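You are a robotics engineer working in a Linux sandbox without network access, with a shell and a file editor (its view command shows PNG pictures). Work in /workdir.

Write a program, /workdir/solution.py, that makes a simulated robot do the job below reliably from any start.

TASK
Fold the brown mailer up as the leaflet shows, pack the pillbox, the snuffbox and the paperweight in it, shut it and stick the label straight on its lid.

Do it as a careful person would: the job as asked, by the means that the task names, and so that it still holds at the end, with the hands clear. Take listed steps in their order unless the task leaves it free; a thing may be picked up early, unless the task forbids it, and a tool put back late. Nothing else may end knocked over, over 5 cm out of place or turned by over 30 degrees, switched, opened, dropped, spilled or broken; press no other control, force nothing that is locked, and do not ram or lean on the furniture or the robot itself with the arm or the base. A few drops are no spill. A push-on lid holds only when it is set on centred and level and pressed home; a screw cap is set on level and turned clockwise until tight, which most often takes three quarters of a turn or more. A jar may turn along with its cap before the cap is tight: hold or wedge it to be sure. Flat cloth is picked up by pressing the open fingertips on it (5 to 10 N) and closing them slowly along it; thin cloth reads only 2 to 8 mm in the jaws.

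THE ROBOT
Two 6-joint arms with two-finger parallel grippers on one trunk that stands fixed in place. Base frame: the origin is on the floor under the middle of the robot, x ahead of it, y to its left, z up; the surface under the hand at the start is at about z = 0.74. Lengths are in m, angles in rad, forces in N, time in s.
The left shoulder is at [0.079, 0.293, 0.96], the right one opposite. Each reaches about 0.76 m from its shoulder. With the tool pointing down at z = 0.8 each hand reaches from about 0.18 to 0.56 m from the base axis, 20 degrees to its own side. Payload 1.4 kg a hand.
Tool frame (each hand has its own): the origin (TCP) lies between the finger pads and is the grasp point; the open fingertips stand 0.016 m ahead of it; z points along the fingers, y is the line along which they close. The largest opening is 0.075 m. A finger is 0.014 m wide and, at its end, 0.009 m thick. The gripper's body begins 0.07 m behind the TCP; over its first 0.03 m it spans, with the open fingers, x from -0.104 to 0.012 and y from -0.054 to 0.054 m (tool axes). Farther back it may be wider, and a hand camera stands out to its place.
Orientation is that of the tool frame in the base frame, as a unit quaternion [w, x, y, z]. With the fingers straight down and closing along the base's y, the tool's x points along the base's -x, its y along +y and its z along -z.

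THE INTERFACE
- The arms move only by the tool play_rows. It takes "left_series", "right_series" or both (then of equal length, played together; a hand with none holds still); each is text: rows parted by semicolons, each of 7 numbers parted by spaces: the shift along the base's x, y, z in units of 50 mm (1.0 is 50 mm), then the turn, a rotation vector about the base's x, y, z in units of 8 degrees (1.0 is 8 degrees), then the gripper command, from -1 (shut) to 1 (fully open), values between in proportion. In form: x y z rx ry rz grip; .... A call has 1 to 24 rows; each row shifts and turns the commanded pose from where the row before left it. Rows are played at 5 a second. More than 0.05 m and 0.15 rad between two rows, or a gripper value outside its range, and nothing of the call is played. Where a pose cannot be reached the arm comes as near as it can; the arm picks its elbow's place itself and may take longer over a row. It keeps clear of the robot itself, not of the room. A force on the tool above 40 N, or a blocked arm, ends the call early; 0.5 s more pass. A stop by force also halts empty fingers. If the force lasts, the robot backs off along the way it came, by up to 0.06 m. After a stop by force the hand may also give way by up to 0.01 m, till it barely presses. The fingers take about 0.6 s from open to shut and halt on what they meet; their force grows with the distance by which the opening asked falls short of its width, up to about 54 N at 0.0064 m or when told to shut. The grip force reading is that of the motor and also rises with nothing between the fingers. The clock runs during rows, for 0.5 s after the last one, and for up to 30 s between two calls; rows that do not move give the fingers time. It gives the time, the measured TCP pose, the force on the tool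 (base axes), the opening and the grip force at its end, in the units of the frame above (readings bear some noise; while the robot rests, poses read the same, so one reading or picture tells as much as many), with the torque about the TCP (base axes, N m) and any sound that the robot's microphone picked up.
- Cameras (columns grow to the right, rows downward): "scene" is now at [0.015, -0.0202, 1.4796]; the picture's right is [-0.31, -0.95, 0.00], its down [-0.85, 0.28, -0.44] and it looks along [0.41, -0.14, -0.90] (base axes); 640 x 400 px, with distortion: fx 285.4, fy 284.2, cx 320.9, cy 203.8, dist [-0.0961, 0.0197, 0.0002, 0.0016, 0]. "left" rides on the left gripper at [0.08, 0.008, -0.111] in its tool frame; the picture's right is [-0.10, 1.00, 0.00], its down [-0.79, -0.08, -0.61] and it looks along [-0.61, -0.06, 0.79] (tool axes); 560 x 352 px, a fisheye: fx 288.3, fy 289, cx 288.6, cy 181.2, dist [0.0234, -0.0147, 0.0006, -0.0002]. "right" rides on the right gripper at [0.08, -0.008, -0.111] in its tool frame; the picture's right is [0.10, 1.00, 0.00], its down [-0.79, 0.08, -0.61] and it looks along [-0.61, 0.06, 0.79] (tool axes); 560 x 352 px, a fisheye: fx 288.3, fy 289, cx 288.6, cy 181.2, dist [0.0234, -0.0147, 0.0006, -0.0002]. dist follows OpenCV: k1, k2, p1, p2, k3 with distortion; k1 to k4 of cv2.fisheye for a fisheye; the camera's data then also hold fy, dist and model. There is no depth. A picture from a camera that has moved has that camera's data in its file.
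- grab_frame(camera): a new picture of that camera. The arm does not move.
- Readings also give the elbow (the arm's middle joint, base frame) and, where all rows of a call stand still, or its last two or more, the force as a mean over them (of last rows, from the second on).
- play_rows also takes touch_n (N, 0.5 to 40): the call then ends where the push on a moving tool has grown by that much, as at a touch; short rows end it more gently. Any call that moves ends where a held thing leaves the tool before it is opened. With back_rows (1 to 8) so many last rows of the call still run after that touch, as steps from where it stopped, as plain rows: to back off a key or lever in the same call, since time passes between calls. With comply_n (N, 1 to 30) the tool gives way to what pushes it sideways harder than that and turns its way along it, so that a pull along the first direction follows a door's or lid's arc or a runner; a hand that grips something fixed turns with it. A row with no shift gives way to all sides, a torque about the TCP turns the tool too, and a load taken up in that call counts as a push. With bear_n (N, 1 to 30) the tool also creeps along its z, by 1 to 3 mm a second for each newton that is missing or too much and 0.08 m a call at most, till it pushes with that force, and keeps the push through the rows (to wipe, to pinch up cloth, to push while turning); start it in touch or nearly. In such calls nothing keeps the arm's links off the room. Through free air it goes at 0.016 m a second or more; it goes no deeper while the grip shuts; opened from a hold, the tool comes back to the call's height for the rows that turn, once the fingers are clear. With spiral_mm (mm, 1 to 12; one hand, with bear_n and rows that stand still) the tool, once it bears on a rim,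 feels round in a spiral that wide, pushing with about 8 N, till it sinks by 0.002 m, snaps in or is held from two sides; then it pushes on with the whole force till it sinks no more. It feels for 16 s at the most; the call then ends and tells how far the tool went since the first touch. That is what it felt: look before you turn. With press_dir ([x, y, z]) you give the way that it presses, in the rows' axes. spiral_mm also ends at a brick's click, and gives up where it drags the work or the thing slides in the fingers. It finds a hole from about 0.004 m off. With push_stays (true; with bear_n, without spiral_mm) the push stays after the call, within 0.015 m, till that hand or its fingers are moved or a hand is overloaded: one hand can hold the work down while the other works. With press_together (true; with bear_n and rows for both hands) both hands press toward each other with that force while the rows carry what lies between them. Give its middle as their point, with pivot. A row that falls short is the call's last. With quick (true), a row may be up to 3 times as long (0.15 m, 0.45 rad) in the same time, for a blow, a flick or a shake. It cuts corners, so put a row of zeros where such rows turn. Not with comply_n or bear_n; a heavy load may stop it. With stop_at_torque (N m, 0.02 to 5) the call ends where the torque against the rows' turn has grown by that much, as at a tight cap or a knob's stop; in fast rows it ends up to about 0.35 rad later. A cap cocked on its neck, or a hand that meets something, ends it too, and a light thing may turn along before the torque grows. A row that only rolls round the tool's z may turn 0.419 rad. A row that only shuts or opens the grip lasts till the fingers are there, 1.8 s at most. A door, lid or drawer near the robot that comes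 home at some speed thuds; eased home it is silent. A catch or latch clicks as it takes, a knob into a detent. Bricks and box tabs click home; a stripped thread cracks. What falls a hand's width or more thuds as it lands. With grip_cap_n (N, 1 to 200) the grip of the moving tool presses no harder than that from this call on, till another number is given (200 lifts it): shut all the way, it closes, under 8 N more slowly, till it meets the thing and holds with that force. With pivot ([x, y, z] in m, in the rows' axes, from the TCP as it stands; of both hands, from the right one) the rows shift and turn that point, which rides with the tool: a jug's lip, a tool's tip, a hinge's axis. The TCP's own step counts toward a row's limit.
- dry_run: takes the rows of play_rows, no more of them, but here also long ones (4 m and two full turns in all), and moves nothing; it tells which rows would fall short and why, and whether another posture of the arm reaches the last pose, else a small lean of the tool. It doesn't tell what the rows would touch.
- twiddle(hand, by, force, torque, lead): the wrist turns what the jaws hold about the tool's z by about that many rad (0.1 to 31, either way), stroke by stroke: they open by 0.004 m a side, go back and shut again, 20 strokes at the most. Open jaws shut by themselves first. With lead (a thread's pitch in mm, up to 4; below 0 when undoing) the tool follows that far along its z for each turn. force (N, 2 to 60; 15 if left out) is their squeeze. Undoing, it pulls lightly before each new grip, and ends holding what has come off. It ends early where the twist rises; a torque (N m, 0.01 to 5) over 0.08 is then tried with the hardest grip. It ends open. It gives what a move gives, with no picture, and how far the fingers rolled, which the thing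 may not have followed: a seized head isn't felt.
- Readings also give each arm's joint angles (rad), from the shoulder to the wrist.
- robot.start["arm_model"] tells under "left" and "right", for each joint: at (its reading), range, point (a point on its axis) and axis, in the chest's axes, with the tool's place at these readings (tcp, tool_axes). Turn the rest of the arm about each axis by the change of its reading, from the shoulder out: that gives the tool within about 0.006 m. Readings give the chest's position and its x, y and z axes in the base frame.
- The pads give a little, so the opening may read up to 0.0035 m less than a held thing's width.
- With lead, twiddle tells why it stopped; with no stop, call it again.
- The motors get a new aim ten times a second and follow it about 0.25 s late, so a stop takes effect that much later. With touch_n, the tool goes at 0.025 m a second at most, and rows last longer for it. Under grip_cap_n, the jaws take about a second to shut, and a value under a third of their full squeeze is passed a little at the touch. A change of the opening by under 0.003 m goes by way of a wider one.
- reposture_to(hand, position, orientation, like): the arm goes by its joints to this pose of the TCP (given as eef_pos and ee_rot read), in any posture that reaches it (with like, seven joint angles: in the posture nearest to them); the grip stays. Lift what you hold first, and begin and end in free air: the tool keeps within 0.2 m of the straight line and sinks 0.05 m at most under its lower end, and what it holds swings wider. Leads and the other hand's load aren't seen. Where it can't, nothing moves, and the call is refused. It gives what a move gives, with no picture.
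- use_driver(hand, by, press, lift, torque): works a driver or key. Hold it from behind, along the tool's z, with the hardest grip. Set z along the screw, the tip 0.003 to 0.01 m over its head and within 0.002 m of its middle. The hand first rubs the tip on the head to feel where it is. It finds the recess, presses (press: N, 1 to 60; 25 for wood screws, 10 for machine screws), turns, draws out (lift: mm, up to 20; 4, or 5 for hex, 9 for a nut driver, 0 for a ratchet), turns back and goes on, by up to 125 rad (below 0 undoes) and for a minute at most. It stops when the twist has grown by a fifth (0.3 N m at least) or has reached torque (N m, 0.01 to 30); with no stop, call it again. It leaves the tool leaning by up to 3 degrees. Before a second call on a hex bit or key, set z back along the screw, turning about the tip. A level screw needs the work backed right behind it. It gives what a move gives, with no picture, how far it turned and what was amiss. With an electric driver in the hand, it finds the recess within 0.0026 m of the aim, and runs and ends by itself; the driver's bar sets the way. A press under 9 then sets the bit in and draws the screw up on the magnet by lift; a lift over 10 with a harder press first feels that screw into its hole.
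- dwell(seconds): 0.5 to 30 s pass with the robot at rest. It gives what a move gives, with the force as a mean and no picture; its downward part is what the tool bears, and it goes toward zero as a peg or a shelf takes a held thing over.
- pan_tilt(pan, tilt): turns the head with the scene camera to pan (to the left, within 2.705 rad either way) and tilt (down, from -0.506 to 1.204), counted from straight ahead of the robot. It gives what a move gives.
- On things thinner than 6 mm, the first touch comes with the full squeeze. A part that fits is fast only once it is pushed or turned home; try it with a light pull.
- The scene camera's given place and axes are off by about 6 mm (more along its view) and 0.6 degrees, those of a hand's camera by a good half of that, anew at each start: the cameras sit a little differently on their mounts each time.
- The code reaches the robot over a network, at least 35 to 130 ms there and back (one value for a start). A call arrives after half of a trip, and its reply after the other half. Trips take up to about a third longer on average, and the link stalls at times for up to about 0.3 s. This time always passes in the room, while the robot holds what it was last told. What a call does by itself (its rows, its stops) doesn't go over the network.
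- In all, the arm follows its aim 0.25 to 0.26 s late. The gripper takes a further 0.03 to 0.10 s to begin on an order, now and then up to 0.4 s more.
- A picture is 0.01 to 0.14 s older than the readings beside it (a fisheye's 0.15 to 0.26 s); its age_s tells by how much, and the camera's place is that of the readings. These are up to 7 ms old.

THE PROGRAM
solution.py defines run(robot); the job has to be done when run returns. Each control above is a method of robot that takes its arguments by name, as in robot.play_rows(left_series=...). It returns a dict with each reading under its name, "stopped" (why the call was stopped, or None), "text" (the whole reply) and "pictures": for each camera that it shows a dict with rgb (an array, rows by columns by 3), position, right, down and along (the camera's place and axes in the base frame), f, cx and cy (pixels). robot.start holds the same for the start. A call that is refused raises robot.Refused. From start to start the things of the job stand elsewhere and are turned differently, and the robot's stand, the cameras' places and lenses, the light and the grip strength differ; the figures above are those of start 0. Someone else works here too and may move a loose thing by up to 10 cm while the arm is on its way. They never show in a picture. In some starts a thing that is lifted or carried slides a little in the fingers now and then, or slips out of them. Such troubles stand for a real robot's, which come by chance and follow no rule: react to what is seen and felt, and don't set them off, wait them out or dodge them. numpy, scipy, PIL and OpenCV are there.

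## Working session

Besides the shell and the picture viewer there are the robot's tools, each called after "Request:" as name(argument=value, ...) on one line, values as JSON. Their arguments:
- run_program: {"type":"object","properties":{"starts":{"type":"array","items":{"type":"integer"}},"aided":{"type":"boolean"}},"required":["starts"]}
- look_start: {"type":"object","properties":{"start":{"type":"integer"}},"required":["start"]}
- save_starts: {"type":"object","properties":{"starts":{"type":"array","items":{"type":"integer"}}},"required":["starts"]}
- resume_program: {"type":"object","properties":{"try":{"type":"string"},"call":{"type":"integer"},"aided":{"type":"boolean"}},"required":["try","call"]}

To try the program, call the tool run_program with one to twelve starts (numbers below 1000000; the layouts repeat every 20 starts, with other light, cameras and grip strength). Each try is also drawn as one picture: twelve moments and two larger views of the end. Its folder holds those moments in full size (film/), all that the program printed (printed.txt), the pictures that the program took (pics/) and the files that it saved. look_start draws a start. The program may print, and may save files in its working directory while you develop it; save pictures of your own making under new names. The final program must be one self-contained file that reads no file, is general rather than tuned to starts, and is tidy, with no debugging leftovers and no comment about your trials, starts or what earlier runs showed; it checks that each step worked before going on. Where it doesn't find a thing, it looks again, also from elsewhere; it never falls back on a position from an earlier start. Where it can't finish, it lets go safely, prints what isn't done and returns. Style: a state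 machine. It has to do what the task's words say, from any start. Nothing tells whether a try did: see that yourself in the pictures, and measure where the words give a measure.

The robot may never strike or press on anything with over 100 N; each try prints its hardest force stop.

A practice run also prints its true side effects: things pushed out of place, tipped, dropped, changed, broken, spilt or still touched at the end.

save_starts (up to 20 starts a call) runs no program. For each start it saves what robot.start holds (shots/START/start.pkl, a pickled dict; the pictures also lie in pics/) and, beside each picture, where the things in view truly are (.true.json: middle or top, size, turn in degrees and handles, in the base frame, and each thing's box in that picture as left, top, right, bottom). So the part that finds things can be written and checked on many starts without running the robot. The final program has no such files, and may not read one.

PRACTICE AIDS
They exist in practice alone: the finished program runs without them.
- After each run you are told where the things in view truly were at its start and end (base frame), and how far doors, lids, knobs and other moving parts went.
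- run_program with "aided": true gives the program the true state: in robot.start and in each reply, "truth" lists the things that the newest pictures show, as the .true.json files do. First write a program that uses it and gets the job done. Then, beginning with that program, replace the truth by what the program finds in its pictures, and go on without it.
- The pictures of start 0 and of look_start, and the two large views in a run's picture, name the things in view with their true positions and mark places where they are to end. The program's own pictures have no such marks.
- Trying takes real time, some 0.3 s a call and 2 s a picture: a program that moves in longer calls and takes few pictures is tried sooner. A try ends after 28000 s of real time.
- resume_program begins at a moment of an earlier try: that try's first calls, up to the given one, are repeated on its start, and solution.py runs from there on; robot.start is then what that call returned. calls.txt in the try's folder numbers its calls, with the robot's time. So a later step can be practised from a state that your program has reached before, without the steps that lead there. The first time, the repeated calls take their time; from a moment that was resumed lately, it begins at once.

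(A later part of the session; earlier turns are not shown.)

```bash
cd /workdir; ls; ls runs | tail -8; wc -l src/*.py dev/*.py
```

```text
dev
old
pics
runs
shots
solution.py
src
start0
v
079_start16
080_start16
081_start16
082_start16
083_start16
084_start0
084_start12
084_start3
   330 src/a_base.py
   179 src/b_rig.py
    66 src/c0_model.py
    89 src/c_blank.py
    40 src/d_calib.py
    97 src/e_moves.py
   148 src/f_walls.py
   143 src/g_sides.py
    98 src/h_lid.py
   100 src/i_things.py
    89 src/j_label.py
    39 src/j_zeyes.py
   300 src/k_job.py
     4 dev/build.py
    25 dev/camx.py
    68 dev/dry.py
    13 dev/e0.py
    31 dev/e1.py
    14 dev/e2.py
    14 dev/e3.py
    58 dev/fake.py
    23 dev/fing.py
    11 dev/fing2.py
    43 dev/fing3.py
    79 dev/fit0.py
    30 dev/fit1.py
    45 dev/fit2.py
    55 dev/fit3.py
    25 dev/fit4.py
    41 dev/fit5.py
    41 dev/fit6.py
    19 dev/g1.py
    11 dev/g10.py
    10 dev/g11.py
    23 dev/g12.py
    20 dev/g13.py
    18 dev/g14.py
    15 dev/g15.py
     8 dev/g2.py
    13 dev/g3.py
    21 dev/g4.py
    15 dev/g5.py
    14 dev/g6.py
    16 dev/g7.py
    17 dev/g8.py
    10 dev/g9.py
    91 dev/geo.py
   152 dev/harness.py
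    31 dev/kin0.py
    11 dev/off.py
    37 dev/opt.py
    15 dev/reach.py
    53 dev/sites.py
     6 dev/sub.py
    11 dev/t1.py
     7 dev/t2.py
    23 dev/top.py
    16 dev/truthgeo.py
  3021 total
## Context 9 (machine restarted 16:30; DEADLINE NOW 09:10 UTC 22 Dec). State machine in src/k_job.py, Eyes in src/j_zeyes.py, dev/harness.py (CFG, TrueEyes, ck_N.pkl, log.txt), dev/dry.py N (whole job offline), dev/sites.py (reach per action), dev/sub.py
```

```bash
cd /workdir; ls -la runs/084_start0 runs/084_start3 runs/084_start12 | head -120
```

```text
runs/084_start0:
total 77356
drwxr-xr-x  4 agent agent    4096 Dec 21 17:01 .
drwxr-xr-x 88 agent agent    4096 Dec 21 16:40 ..
-rw-r--r--  1 agent agent   11470 Jan  1  1970 calls.txt
-rw-r--r--  1 agent agent    9888 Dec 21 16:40 ck_0.pkl
-rw-r--r--  1 agent agent   21043 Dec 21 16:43 ck_111.pkl
-rw-r--r--  1 agent agent   24595 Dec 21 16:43 ck_120.pkl
-rw-r--r--  1 agent agent   24566 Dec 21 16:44 ck_128.pkl
-rw-r--r--  1 agent agent   24624 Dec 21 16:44 ck_136.pkl
-rw-r--r--  1 agent agent   24774 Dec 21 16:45 ck_151.pkl
-rw-r--r--  1 agent agent   24859 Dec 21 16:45 ck_163.pkl
-rw-r--r--  1 agent agent   24816 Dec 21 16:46 ck_171.pkl
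-rw-r--r--  1 agent agent   24900 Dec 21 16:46 ck_189.pkl
-rw-r--r--  1 agent agent   24922 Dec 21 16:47 ck_202.pkl
-rw-r--r--  1 agent agent   24955 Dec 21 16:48 ck_219.pkl
-rw-r--r--  1 agent agent   25035 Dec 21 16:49 ck_236.pkl
-rw-r--r--  1 agent agent   24987 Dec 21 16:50 ck_250.pkl
-rw-r--r--  1 agent agent   24981 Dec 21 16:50 ck_262.pkl
-rw-r--r--  1 agent agent   24957 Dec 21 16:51 ck_274.pkl
-rw-r--r--  1 agent agent   25035 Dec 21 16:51 ck_297.pkl
-rw-r--r--  1 agent agent   25026 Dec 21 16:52 ck_309.pkl
-rw-r--r--  1 agent agent   18535 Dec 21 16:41 ck_32.pkl
-rw-r--r--  1 agent agent   24991 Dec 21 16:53 ck_321.pkl
-rw-r--r--  1 agent agent   25024 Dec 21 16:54 ck_344.pkl
-rw-r--r--  1 agent agent   24791 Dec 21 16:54 ck_368.pkl
-rw-r--r--  1 agent agent   24809 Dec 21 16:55 ck_385.pkl
-rw-r--r--  1 agent agent   12494 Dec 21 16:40 ck_4.pkl
-rw-r--r--  1 agent agent   24809 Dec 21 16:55 ck_405.pkl
-rw-r--r--  1 agent agent   24555 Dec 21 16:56 ck_425.pkl
-rw-r--r--  1 agent agent   24654 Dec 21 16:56 ck_429.pkl
-rw-r--r--  1 agent agent   24831 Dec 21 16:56 ck_438.pkl
-rw-r--r--  1 agent agent   25122 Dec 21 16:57 ck_452.pkl
-rw-r--r--  1 agent agent   25143 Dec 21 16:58 ck_466.pkl
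-rw-r--r--  1 agent agent   25137 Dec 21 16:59 ck_479.pkl
-rw-r--r--  1 agent agent   25051 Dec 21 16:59 ck_489.pkl
-rw-r--r--  1 agent agent   25363 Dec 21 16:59 ck_497.pkl
-rw-r--r--  1 agent agent   22226 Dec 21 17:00 ck_506.pkl
-rw-r--r--  1 agent agent   22305 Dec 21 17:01 ck_526.pkl
-rw-r--r--  1 agent agent   23295 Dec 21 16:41 ck_60.pkl
-rw-r--r--  1 agent agent   23699 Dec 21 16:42 ck_64.pkl
-rw-r--r--  1 agent agent   21151 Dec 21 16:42 ck_79.pkl
-rw-r--r--  1 agent agent   21175 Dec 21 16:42 ck_94.pkl
drwxr-xr-x  2 agent agent    4096 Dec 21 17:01 film
-rw-r--r--  1 agent agent 1681683 Jan  1  1970 film.png
-rw-r--r--  1 agent agent   44945 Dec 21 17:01 log.txt
drwxr-xr-x  2 agent agent   12288 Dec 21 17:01 pics
-rw-r--r--  1 agent agent     304 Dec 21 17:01 printed.txt
-rw-r--r--  1 agent agent  772935 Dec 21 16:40 snap_0004_blank.pkl
-rw-r--r--  1 agent agent  774134 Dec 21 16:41 snap_0032_blank.pkl
-rw-r--r--  1 agent agent  774185 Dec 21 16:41 snap_0060_blank.pkl
-rw-r--r--  1 agent agent 1366019 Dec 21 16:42 snap_0064_feeder.pkl
-rw-r--r--  1 agent agent 1366449 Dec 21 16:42 snap_0068_things.pkl
-rw-r--r--  1 agent agent  597484 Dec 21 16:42 snap_0071_close.pkl
-rw-r--r--  1 agent agent 1366449 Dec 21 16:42 snap_0083_things.pkl
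-rw-r--r--  1 agent agent  597505 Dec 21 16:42 snap_0086_close.pkl
-rw-r--r--  1 agent agent 1366471 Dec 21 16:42 snap_0098_things.pkl
-rw-r--r--  1 agent agent  597512 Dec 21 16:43 snap_0101_close.pkl
-rw-r--r--  1 agent agent 1366655 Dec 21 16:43 snap_0115_things.pkl
-rw-r--r--  1 agent agent 1958504 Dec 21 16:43 snap_0120_survey.pkl
-rw-r--r--  1 agent agent 1958440 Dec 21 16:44 snap_0128_survey.pkl
-rw-r--r--  1 agent agent 1958505 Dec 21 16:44 snap_0136_survey.pkl
-rw-r--r--  1 agent agent 1958655 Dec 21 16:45 snap_0151_survey.pkl
-rw-r--r--  1 agent agent 1958698 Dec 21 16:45 snap_0163_survey.pkl
-rw-r--r--  1 agent agent 1958543 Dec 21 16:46 snap_0171_survey.pkl
-rw-r--r--  1 agent agent 1958603 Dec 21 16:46 snap_0189_survey.pkl
-rw-r--r--  1 agent agent 1958733 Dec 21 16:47 snap_0202_survey.pkl
-rw-r--r--  1 agent agent 1958655 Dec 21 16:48 snap_0219_survey.pkl
-rw-r--r--  1 agent agent 1958696 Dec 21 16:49 snap_0236_survey.pkl
-rw-r--r--  1 agent agent 1958577 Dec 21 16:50 snap_0250_survey.pkl
-rw-r--r--  1 agent agent 1958610 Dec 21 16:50 snap_0262_survey.pkl
-rw-r--r--  1 agent agent 1958610 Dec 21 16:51 snap_0274_survey.pkl
-rw-r--r--  1 agent agent 1958706 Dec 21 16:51 snap_0297_survey.pkl
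-rw-r--r--  1 agent agent 1958660 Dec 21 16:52 snap_0309_survey.pkl
-rw-r--r--  1 agent agent 1958670 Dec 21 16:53 snap_0321_survey.pkl
-rw-r--r--  1 agent agent 1958689 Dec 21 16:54 snap_0344_survey.pkl
-rw-r--r--  1 agent agent 1366857 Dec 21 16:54 snap_0348_things.pkl
-rw-r--r--  1 agent agent  597905 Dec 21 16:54 snap_0351_close.pkl
-rw-r--r--  1 agent agent  597905 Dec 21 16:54 snap_0354_close.pkl
-rw-r--r--  1 agent agent 1958698 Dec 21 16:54 snap_0368_survey.pkl
-rw-r--r--  1 agent agent 1366857 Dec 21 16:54 snap_0372_things.pkl
-rw-r--r--  1 agent agent  597924 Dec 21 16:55 snap_0375_close.pkl
-rw-r--r--  1 agent agent 1958689 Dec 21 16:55 snap_0385_survey.pkl
-rw-r--r--  1 agent agent 1366857 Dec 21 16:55 snap_0389_things.pkl
-rw-r--r--  1 agent agent  597924 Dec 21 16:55 snap_0392_close.pkl
-rw-r--r--  1 agent agent 1958695 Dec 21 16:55 snap_0405_survey.pkl
-rw-r--r--  1 agent agent 1366857 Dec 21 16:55 snap_0409_things.pkl
-rw-r--r--  1 agent agent  597921 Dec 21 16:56 snap_0412_close.pkl
-rw-r--r--  1 agent agent 1958643 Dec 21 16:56 snap_0425_survey.pkl
-rw-r--r--  1 agent agent 1366857 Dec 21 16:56 snap_0429_things.pkl
-rw-r--r--  1 agent agent 1958631 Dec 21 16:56 snap_0438_survey.pkl
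-rw-r--r--  1 agent agent 1958747 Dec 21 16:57 snap_0452_survey.pkl
-rw-r--r--  1 agent agent 1958748 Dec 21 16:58 snap_0466_survey.pkl
-rw-r--r--  1 agent agent 1958718 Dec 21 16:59 snap_0479_survey.pkl
-rw-r--r--  1 agent agent 1958612 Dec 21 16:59 snap_0489_survey.pkl
-rw-r--r--  1 agent agent 1958598 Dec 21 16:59 snap_0497_survey.pkl
-rw-r--r--  1 agent agent  598094 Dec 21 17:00 snap_0501_label.pkl
-rw-r--r--  1 agent agent 1958822 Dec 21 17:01 snap_0525_survey.pkl
-rw-r--r--  1 agent agent   93230 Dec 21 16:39 solution.py

runs/084_start12:
total 24280
drwxr-xr-x  4 agent agent    4096 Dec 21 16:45 .
drwxr-xr-x 88 agent agent    4096 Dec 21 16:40 ..
-rw-r--r--  1 agent agent    3335 Jan  1  1970 calls.txt
-rw-r--r--  1 agent agent    9866 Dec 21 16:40 ck_0.pkl
-rw-r--r--  1 agent agent   21413 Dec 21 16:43 ck_109.pkl
-rw-r--r--  1 agent agent   24496 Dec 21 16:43 ck_118.pkl
-rw-r--r--  1 agent agent   24544 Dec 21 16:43 ck_126.pkl
-rw-r--r--  1 agent agent   24543 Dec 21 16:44 ck_134.pkl
-rw-r--r--  1 agent agent   24542 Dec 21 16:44 ck_142.pkl
-rw-r--r--  1 agent agent   24516 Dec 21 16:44 ck_150.pkl
-rw-r--r--  1 agent agent   24438 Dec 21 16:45 ck_158.pkl
-rw-r--r--  1 agent agent   18265 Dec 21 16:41 ck_32.pkl
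-rw-r--r--  1 agent agent   12350 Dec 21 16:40 ck_4.pkl
-rw-r--r--  1 agent agent   23266 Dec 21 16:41 ck_60.pkl
-rw-r--r--  1 agent agent   23734 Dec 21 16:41 ck_64.pkl
-rw-r--r--  1 agent agent   21408 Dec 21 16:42 ck_79.pkl
-rw-r--r--  1 agent agent   21435 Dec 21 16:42 ck_94.pkl
drwxr-xr-x  2 agent agent    4096 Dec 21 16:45 film
```

```bash
cd /workdir; cat src/a_base.py src/b_rig.py
```

```text
"""Fold a roll-end mailer, pack three things in it, shut it and label it."""
import re
from collections import Counter, namedtuple

import cv2
import numpy as np
from scipy.ndimage import gaussian_filter, map_coordinates
from scipy.optimize import least_squares
from scipy.spatial.transform import Rotation

TABLE_Z = 0.74
MM = 0.001
HANDS = ('left', 'right')
SIDE = {'left': 1, 'right': -1}
OTHER = {'left': 'right', 'right': 'left'}
EX, EY, EZ = np.eye(3)


class Failure(Exception):
    """A step that could not be done."""


# ---------------------------------------------------------------- geometry

def unit(v):
    v = np.asarray(v, float)
    return v / np.linalg.norm(v, axis=-1, keepdims=True)


def turn(vector):
    """Rotation matrix of a rotation vector."""
    return cv2.Rodrigues(np.asarray(vector, float))[0]


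def turn_vector(matrix):
    return Rotation.from_matrix(matrix).as_rotvec()


def about(axis, degrees):
    return turn(np.asarray(axis, float) * np.radians(degrees))


def sind(degrees):
    return np.sin(np.radians(degrees))


def cosd(degrees):
    return np.cos(np.radians(degrees))


def wrap(degrees, period=360.0):
    return (degrees + period / 2) % period - period / 2


class Pose:
    """A rigid placement: position p and axes R (columns)."""

    def __init__(self, p=(0, 0, 0), R=np.eye(3)):
        self.p = np.array(p, float)
        self.R = np.array(R, float)

    @classmethod
    def level(cls, x, y, yaw, z=TABLE_Z):
        return cls((x, y, z), about(EZ, yaw))

    @property
    def yaw(self):
        return float(np.degrees(np.arctan2(self.R[1, 0], self.R[0, 0])))

    def __mul__(self, other):
        return Pose(self.p + self.R @ other.p, self.R @ other.R)

    def inverse(self):
        return Pose(-self.R.T @ self.p, self.R.T)

    def apply(self, points):
        return np.asarray(points, float) @ self.R.T + self.p

    def local(self, points):
        return (np.asarray(points, float) - self.p) @ self.R

    def nudged(self, step):
        """Shifted by step[:3] and turned by step[3:], both in the outer axes."""
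        return Pose(self.p + step[:3], turn(step[3:6]) @ self.R)

    def shifted(self, shift):
        return Pose(self.p + shift, self.R)

    def step_to(self, other):
        return np.r_[other.p - self.p, turn_vector(other.R @ self.R.T)]


DOWN = np.diag([-1.0, 1.0, -1.0])


def attitude(yaw=0.0, lean=0.0, towards=0.0):
    """Tool axes: fingers down, turned by yaw, then the hand leaned over towards a bearing."""
    return about((-sind(towards), cosd(towards), 0), lean) @ about(EZ, yaw) @ DOWN


# -------------------------------------------------------------------- arms

JOINTS = [0, 1, 3, 4, 5, 6]
TIP = Pose((0, 0, 0.016))
OPENING = 0.075
LEAST_ELBOW = 0.38
LINK_MASS = np.array([1.3, 1.0, 0.5, 0.4, 0.7])
JOINT_FLEX = np.array([0, 0.0005, 0, 0.009, 0.004, 0])
JOINT_PLAY = np.array([0, 0, 0, 0.0011, 0.002, 0.0008])
ERROR_SPREAD = np.r_[[0.015] * 3, [0.015] * 3, 0.02, 0.015, 0.015, 0.07, 0.035, 0.035, [0.001] * 3, [0.005] * 3]


def lattice(xs, ys, zs):
    return np.array(np.meshgrid(xs, ys, zs)).reshape(3, -1).T * MM


HAND_HULL = np.vstack([lattice(np.linspace(-104, 12, 5), (-54, 0, 54), (-86, -116)), lattice((62, 98), (-22, 22), (-108, -146)),
                       lattice((-77, -44, -11), (-33, 0, 33), (-145, -170, -210))])
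FINGER_HULL = np.vstack([lattice((-6, 6), (0, 7), 0), lattice((-22, -8, 7), (0, 8), -21), lattice((-42, -17, 9), (0, 16), -45),
                         lattice((-72, -30, 11), (0, 28), -80)])
TRUNK_X, TRUNK_Z = 0.165, 0.855


def finger_hull(gap):
    one = FINGER_HULL + gap / 2 * EY
    return np.vstack([one, one * (1, -1, 1)])


class Arm:
    """One arm's kinematics, as read and as it really is. All poses are those of the fingertips."""

    def __init__(self, hand, start):
        model, chest = start['arm_model'][hand], np.array(start['chest position'])
        self.hand = hand
        self.home = np.array(model['at'])[JOINTS]
        self.limits = np.array(model['range'])[JOINTS]
        self.points = np.array(model['point'])[JOINTS] + chest
        self.axes = unit(np.array(model['axis'])[JOINTS])
        axes = Rotation.from_matrix(np.array(model['tool_axes']).T).as_matrix()
        self.home_tip = Pose(np.array(model['tcp']) + chest, axes) * TIP
        self.given_mount = self.home_tip.inverse() * picture_pose(start['pictures'][hand])
        self.forget()

    def forget(self):
        self.mount = self.given_mount
        self.errors = np.zeros(len(ERROR_SPREAD))
        self.sightings = []

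    def chain(self, q):
        """Tip pose, joint points and joint axes of the ideal arm."""
        R, t = np.eye(3), np.zeros(3)
        points, axes = np.empty((6, 3)), np.empty((6, 3))
        for j in range(6):
            points[j], axes[j] = R @ self.points[j] + t, R @ self.axes[j]
            R = R @ turn(self.axes[j] * (q[j] - self.home[j]))
            t = points[j] - R @ self.points[j]
        return Pose(t, R) * self.home_tip, points, axes

    def read_pose(self, q):
        return self.chain(q)[0]

    def sag(self, q):
        """How far the joints give under the arm's own weight."""
        tip, points, axes = self.chain(q)
        centres = np.vstack([(points[1:-1] + points[2:]) / 2, tip.apply((-0.04, 0, -0.126))])
        torque = np.zeros(6)
        for j in range(1, 6):
            lever = LINK_MASS[j - 1:] @ (centres[j - 1:] - points[j])
            torque[j] = 9.81 * (axes[j, 1] * lever[0] - axes[j, 0] * lever[1])
        return JOINT_FLEX * torque + JOINT_PLAY * np.tanh(torque / 0.05)

    def true_pose(self, q, errors=None, sag=None):
        e = self.errors if errors is None else errors
        tilt = turn(e[3:6])
        base = Pose(e[:3] + self.points[0] - tilt @ self.points[0], tilt)
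        sag = self.sag(q) if sag is None else sag
        return base * self.read_pose(q + e[6:12] + sag) * Pose(e[12:15], turn(e[15:18]))

    def solve(self, goal, q, true=True, margin=0.02):
        """Joint readings that put the tip at the goal, and what is left over (m).

        At a joint's limit, the tip's place goes before its attitude.
        """
        q, low, high = np.array(q, float), self.limits[:, 0] + margin, self.limits[:, 1] - margin
        if true:
            low[2] = LEAST_ELBOW
        for _ in range(40):
            tip, points, axes = self.chain(q)
            miss = (self.true_pose(q) if true else tip).step_to(goal)
            J, free = np.vstack([np.cross(axes, tip.p - points).T, axes.T]), np.ones(6, bool)
            while True:
                weight = np.repeat([1, 0.15 if free.all() else 0.025], 3)
                A = weight[:, None] * J * free
                step = np.linalg.solve(A.T @ A + 1e-5 * np.eye(6), A.T @ (weight * miss))
                halted = free & ((q <= low) & (step < 0) | (q >= high) & (step > 0))
                if not halted.any():
                    break
                free &= ~halted
            if np.abs(step).max() < 5e-5:
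                break
            q = np.clip(q + step * min(1.0, 0.4 / np.abs(step).max()), low, high)
        return q, float(np.linalg.norm(miss * np.repeat([1, 0.012], 3)))

    def room(self, pose):
        """How far (m) the hand is, at this pose, from the joints' limits, the robot's trunk and the table."""
        q, miss = self.solve(pose, self.home)
        hull = self.read_pose(q).apply(HAND_HULL)
        joints = min(np.min(q - self.limits[:, 0]), np.min(self.limits[:, 1] - q), q[2] - LEAST_ELBOW)
        return min(0.12 * joints - 10 * miss, np.maximum(hull[:, 0] - TRUNK_X, hull[:, 2] - TRUNK_Z).min(),
                   pose.apply(HAND_HULL)[:, 2].min() - TABLE_Z - 0.004)

    def calibrate(self):
        """Fit the arm's errors to all camera poses that were measured so far."""
        sags = [self.sag(q) for q, _, _ in self.sightings]

        def residuals(errors):
            parts = [errors / ERROR_SPREAD]
            for (q, camera, weight), sag in zip(self.sightings, sags):
                parts.append(weight @ camera.step_to(self.true_pose(q, errors, sag) * self.mount))
            return np.concatenate(parts)

        fit = least_squares(residuals, self.errors, x_scale=ERROR_SPREAD, max_nfev=8)
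        self.errors = fit.x
        return np.sqrt(np.mean(fit.fun[len(ERROR_SPREAD):].reshape(-1, 6) ** 2, axis=1))


# ----------------------------------------------------------------- cameras

def picture_pose(picture):
    axes = np.array([picture['right'], picture['down'], picture['along']]).T
    return Pose(picture['position'], Rotation.from_matrix(axes).as_matrix())


class View:
    """A picture with its lens and the pose of its camera."""

    def __init__(self, picture, pose, name):
        self.rgb = np.asarray(picture['rgb'])
        self.height, self.width = self.rgb.shape[:2]
        self.focal = np.array([picture['f'], picture.get('fy', picture['f'])], float)
        self.centre = np.array([picture['cx'], picture['cy']], float) - 0.5
        self.dist = np.array(picture.get('dist', np.zeros(5)), float)
        self.fisheye = picture.get('model') == 'fisheye'
        self.pose, self.name = pose, name
        self.hidden = np.zeros((self.height, self.width), bool)
        smooth = gaussian_filter(self.rgb.astype(np.float32), (0.5, 0.5, 0))
        self.light = smooth.sum(axis=2) + 12
        self.warmth = smooth[..., 0] - smooth[..., 1]
        self.red = self.warmth / self.light
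        self.yellow = (smooth[..., 1] - smooth[..., 2]) / self.light
        self.card = (self.red > 0.025) & (self.red < 0.17) & (self.yellow > 0.03) & (self.yellow < 0.2)
        self.table = (self.red < -0.05) & (self.yellow < 0.13)

    def project(self, points, pose=None):
        X = (pose or self.pose).local(points)
        d = self.dist
        if self.fisheye:
            r = np.hypot(X[..., 0], X[..., 1]) + 1e-12
            angle = np.arctan2(r, X[..., 2])
            a2 = angle * angle
            xy = X[..., :2] * (angle * (1 + a2 * (d[0] + a2 * (d[1] + a2 * (d[2] + a2 * d[3])))) / r)[..., None]
        else:
            z = np.maximum(X[..., 2], 1e-3)
            a, b = X[..., 0] / z, X[..., 1] / z
            r2 = np.minimum(a * a + b * b, 4)
            k = 1 + r2 * (d[0] + r2 * (d[1] + r2 * d[4]))
            xy = np.stack([a * k + 2 * d[2] * a * b + d[3] * (r2 + 2 * a * a),
                           b * k + d[2] * (r2 + 2 * b * b) + 2 * d[3] * a * b], axis=-1)
        return xy * self.focal + self.centre

    def rays(self, pixels):
        K = np.array([[self.focal[0], 0, self.centre[0]], [0, self.focal[1], self.centre[1]], [0, 0, 1]])
        undistort = cv2.fisheye.undistortPoints if self.fisheye else cv2.undistortPoints
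        xy = undistort(np.asarray(pixels, float).reshape(-1, 1, 2), K, self.dist).reshape(-1, 2)
        return unit(np.c_[xy, np.ones(len(xy))]) @ self.pose.R.T

    def on_level(self, pixels, z):
        """Where the rays of these pixels meet the level plane at height z."""
        rays = self.rays(pixels)
        return self.pose.p + rays * ((z - self.pose.p[2]) / rays[:, 2])[:, None]

    def sample(self, image, pixels, outside=0.0):
        return map_coordinates(np.asarray(image, np.float32), [pixels[..., 1], pixels[..., 0]], order=1, cval=outside)

    def normals(self, points, tangents, pose=None):
        """Pixels of edge points, and the unit normals of their edges in the picture."""
        pixels = self.project(points, pose)
        along = self.project(points + 1e-4 * tangents, pose) - pixels
        along /= np.linalg.norm(along, axis=1, keepdims=True) + 1e-12
        return pixels, np.c_[along[:, 1], -along[:, 0]]


def finger_outline():
    """Points and tangents of the open fingers' outline as a hand's own camera sees it."""
    corner, knee = np.array([5.1, 3.5, 0]), np.array([7.1, 5.6, -21])
    edges = [(corner, knee, np.linspace(0.2, 0.9, 12)),
             (corner * (1, 0, 1), corner, np.linspace(0.35, 0.65, 4)),
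             (np.array([-29.4, 0, -34]), np.array([-8, 0, -4]), np.linspace(0, 1, 12))]
    points = np.vstack([a + t[:, None] * (b - a) for a, b, t in edges]) * MM + (0, OPENING / 2, 0)
    tangents = np.vstack([np.tile(unit(b - a), (len(t), 1)) for a, b, t in edges])
    return np.vstack([points, points * (1, -1, 1)]), np.vstack([tangents, tangents * (-1, 1, -1)])


def fit_mount(views, given):
    """The camera's real place on its hand, from where the dark open fingers show in its pictures."""
    view = views[0]
    contrast = np.mean([v.rgb.mean(axis=2) + 2.0 * np.ptp(v.rgb, axis=2) for v in views], axis=0)
    contrast = gaussian_filter(contrast, 0.6)
    points, tangents = finger_outline()
    _, normals = view.normals(points, tangents, given)

    def score(step):
        pixels = view.project(points, given.nudged(step))
        rise = view.sample(contrast, pixels + 2 * normals) - view.sample(contrast, pixels - 2 * normals)
        return np.clip(rise, -30, 30).sum()

    step = max((np.r_[given.R @ (a, b, c) * MM, 0, 0, 0] for a in np.arange(-9, 9.1, 1)
                for b in np.arange(-9, 9.1, 1.5) for c in np.arange(-15, 15.1, 3)), key=score)
    spread = np.r_[[0.004] * 3, [0.005] * 3]
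    for reach in (4, 3, 2):
        pixels, normals = view.normals(points, tangents, given.nudged(step))
        offsets = np.arange(-reach - 1, reach + 1.01, 0.25)
        profile = view.sample(contrast, pixels[:, None] + offsets[:, None] * normals[:, None])
        rise = profile[:, 8:] - profile[:, :-8]
        found = pixels + normals * offsets[rise.argmax(axis=1) + 4][:, None]
        weight = (rise.max(axis=1) > 8) / 0.7
        step = least_squares(
            lambda s: np.r_[((view.project(points, given.nudged(s)) - found) * normals).sum(axis=1) * weight, s / spread],
            step, loss='soft_l1', x_scale=spread).x
    return given.nudged(step)


# ------------------------------------------------------------------ motion

ROW_TIME = 0.2
ROWS_PER_CALL = 24
JOINT_STIFFNESS = np.array([80, 80, 80, 10, 14, 10.0])
JOINT_DRAG = np.array([0.004, 0.005, 0.004, 0.005, 0.005, 0.004])
MOST_LEAD = 0.22
NO_PUSH = np.zeros(6)
FEEDER_SIZE = np.array([120, 118, 75]) * MM

Leg = namedtuple('Leg', 'pose gap push', defaults=(None, None))
Row = namedtuple('Row', 'joints gap push')


class Rig:
    """Moves the two hands through true poses and takes pictures with true camera poses.

    The joints are soft, so a wanted push is turned into a command that lies beyond the wanted place.
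    """

    def __init__(self, robot):
        self.robot = robot
        self.reply = robot.start
        self.arms = {hand: Arm(hand, robot.start) for hand in HANDS}
        self.row = {hand: Row(self.arms[hand].home, OPENING, NO_PUSH) for hand in HANDS}
        self.command = {hand: self.arms[hand].home for hand in HANDS}
        self.heading = {hand: np.zeros(6) for hand in HANDS}
        self.scene_error = Pose()
        self.feeder = None
        self.clicks = 0

    def joints(self, hand):
        arm = self.arms[hand]
        w, x, y, z = self.reply[hand + '_ee_rot']
        tip = Pose(self.reply[hand + '_eef_pos'], Rotation.from_quat([x, y, z, w]).as_matrix()) * TIP
        return arm.solve(tip, np.array(self.reply[hand + '_joint angles'])[JOINTS], true=False, margin=-0.1)[0]

    def tip(self, hand):
        """Where the fingertips are."""
        return self.arms[hand].true_pose(self.joints(hand))

    def aimed(self, hand):
        """Where the fingertips are meant to be."""
        return self.arms[hand].true_pose(self.row[hand].joints)

    def opening(self, hand):
        return self.reply[hand + '_finger_gap']

    def room(self, hand, poses):
        """The least room (m) that a hand has at these poses, the label feeder included."""
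        hull = self.feeder.local(np.vstack([pose.apply(np.vstack([HAND_HULL, finger_hull(0)])) for pose in poses]))
        return min((np.abs(hull) - FEEDER_SIZE / 2).max(axis=1).min(), *(self.arms[hand].room(pose) for pose in poses))

    def line(self, hand, legs, speed=0.08, spin=35.0, after=None, least=1):
        """Rows along straight legs, each a Pose or a Leg."""
        arm, last, rows = self.arms[hand], after or self.row[hand], []
        here = arm.true_pose(last.joints)
        for leg in legs:
            goal, gap, push = leg if isinstance(leg, Leg) else Leg(leg)
            goal = goal or here
            gap = last.gap if gap is None else gap
            push = last.push if push is None else np.asarray(push, float)
            step, q = here.step_to(goal), last.joints
            seconds = max(np.linalg.norm(step[:3]) / speed, np.degrees(np.linalg.norm(step[3:])) / spin,
                          np.linalg.norm(push[:3] - last.push[:3]) / 20)
            count = max(least, int(np.ceil(seconds / ROW_TIME - 1e-6)))
            for share in np.arange(1, count + 1) / count:
                q, miss = arm.solve(here.nudged(step * share), q)
                if miss > 0.002:
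                    raise Failure(f'the {hand} hand cannot reach {goal.p.round(3)}')
                rows.append(Row(q, last.gap + (gap - last.gap) * share, last.push + (push - last.push) * share))
            here, last = goal, rows[-1]
        return rows

    def together(self, legs, speed=0.08):
        """Rows for {hand: legs} in which the hands end each leg at the same time."""
        rows = {hand: [self.row[hand]] for hand in legs}
        for pair in zip(*legs.values()):
            count = max(len(self.line(hand, [leg], speed, after=rows[hand][-1])) for hand, leg in zip(legs, pair))
            for hand, leg in zip(legs, pair):
                rows[hand] += self.line(hand, [leg], speed, after=rows[hand][-1], least=count)
        return {hand: rows[hand][1:] for hand in legs}

    def swing(self, hand, goal, gap=None, after=None):
        """Rows that take the hand to the goal by turning all joints evenly."""
        arm, before = self.arms[hand], after or self.row[hand]
        first = before.joints
        last, miss = arm.solve(goal, first)
        if miss > 0.0001:
            last, miss = min((last, miss), arm.solve(goal, arm.home), key=lambda found: found[1])
        if miss > 0.002:
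            raise Failure(f'the {hand} hand cannot reach {goal.p.round(3)}')
        poses = [arm.read_pose(first + (last - first) * t) for t in np.linspace(0, 1, 9)]
        steps = np.array([a.step_to(b) for a, b in zip(poses, poses[1:])]) * 8
        count = int(max(np.linalg.norm(steps[:, :3], axis=1).max() / 0.035,
                        np.linalg.norm(steps[:, 3:], axis=1).max() / 0.12)) + 1
        gap = before.gap if gap is None else gap
        return [Row(first + (last - first) * k / count, gap, NO_PUSH) for k in range(1, count + 1)]

    def steps(self, hand, rows):
        """The joint commands for the rows, and the steps of the tool pose and gripper commands that give them."""
        arm, commands, steps = self.arms[hand], [], []
        for row in rows:
            tip, points, axes = arm.chain(row.joints)
            self.heading[hand] = np.clip(self.heading[hand] + (row.joints - self.row[hand].joints) / 0.003, -1, 1)
            lead = np.c_[np.cross(axes, tip.p - points), axes] @ row.push / JOINT_STIFFNESS
            command = row.joints + lead / max(1.0, np.abs(lead).max() / MOST_LEAD) + self.heading[hand] * JOINT_DRAG
            command = np.clip(command, arm.limits[:, 0] + 0.012, arm.limits[:, 1] - 0.012)
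            here, there = (arm.read_pose(q) * TIP.inverse() for q in (self.command[hand], command))
            steps.append(np.r_[here.step_to(there), np.clip(2 * row.gap / OPENING - 1, -1, 1)])
            commands.append(command)
            self.row[hand], self.command[hand] = row, command
        return commands, steps

    def play(self, rows, carrying=False, **options):
        """Play {hand: rows} together. Tells whether all of them were played.

        The robot stops when something leaves a hand; unless that hand was carrying it, the rows go on.
        """
        length = max(len(r) for r in rows.values())
        rows = {hand: r + [r[-1]] * (length - len(r)) for hand, r in rows.items()}
        commands, steps = zip(*(self.steps(hand, r) for hand, r in rows.items()))
        steps = np.array(steps)
        size = np.maximum(np.linalg.norm(steps[..., :3], axis=2) / 0.048, np.linalg.norm(steps[..., 3:6], axis=2) / 0.145)
        parts = size.max(axis=0).astype(int) + 1
        steps[..., :6] /= parts[:, None] * np.repeat([0.05, np.radians(8)], 3)
        steps, source = np.repeat(steps, parts, axis=1), np.repeat(np.arange(length), parts)
        for first in range(0, steps.shape[1], ROWS_PER_CALL):
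            series = {hand + '_series': '; '.join(' '.join(f'{n:.5f}' for n in step) for step in part)
                      for hand, part in zip(rows, steps[:, first:first + ROWS_PER_CALL])}
            self.reply = self.robot.play_rows(**series, **options)
            self.clicks += 'click' in self.reply['text']
            short = re.search(r'out of reach.*?row (\d+)', self.reply['text'])
            if self.reply['stopped']:
                left = re.search(r'row (\d+).*left the tool', self.reply['stopped'])
                idle = {hand: [self.row[hand]] for hand in HANDS if self.row[hand].push.any()}
                for hand in HANDS:
                    self.settle(hand)
                if left and not carrying:
                    last = source[first + int(left.group(1)) - 1]
                    return self.play(idle | {hand: r[min(last + 1, length - 1):] for hand, r in rows.items()}, length - last < 2, **options)
                return False
            if short:
                last = source[first + int(short.group(1)) - 1]
                for hand, command in zip(rows, commands):
                    self.row[hand], self.command[hand] = rows[hand][last], command[last]
                return False
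        return True

    def settle(self, hand):
        """After a stop, command the pose that the hand has, so that the command is known again."""
        q = self.command[hand] = self.joints(hand)
        self.row[hand] = Row(q, self.row[hand].gap, NO_PUSH)
        try:
            self.reply = self.robot.reposture_to(hand=hand, position=self.reply[hand + '_eef_pos'], orientation=self.reply[hand + '_ee_rot'],
                                                 like=self.reply[hand + '_joint angles'])
        except self.robot.Refused:
            pass

    def move(self, hand, legs, speed=0.08, spin=35.0, **options):
        return self.play({hand: self.line(hand, legs, speed, spin)}, **options)

    def grip(self, hand, gap, **options):
        return self.play({hand: [self.row[hand]._replace(gap=gap)]}, **options)

    def look(self, camera, steady=False):
        if steady:
            self.grip(camera, self.row[camera].gap)
        picture = self.robot.grab_frame(camera=camera)['pictures'][camera]
        given = picture_pose(picture)
        if camera == 'scene':
            return View(picture, given * self.scene_error, camera)
        arm = self.arms[camera]
        q = arm.solve(given * arm.given_mount.inverse(), self.joints(camera), true=False, margin=-0.1)[0]
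        view = View(picture, arm.true_pose(q) * arm.mount, camera)
        view.joints = q
        return view
```

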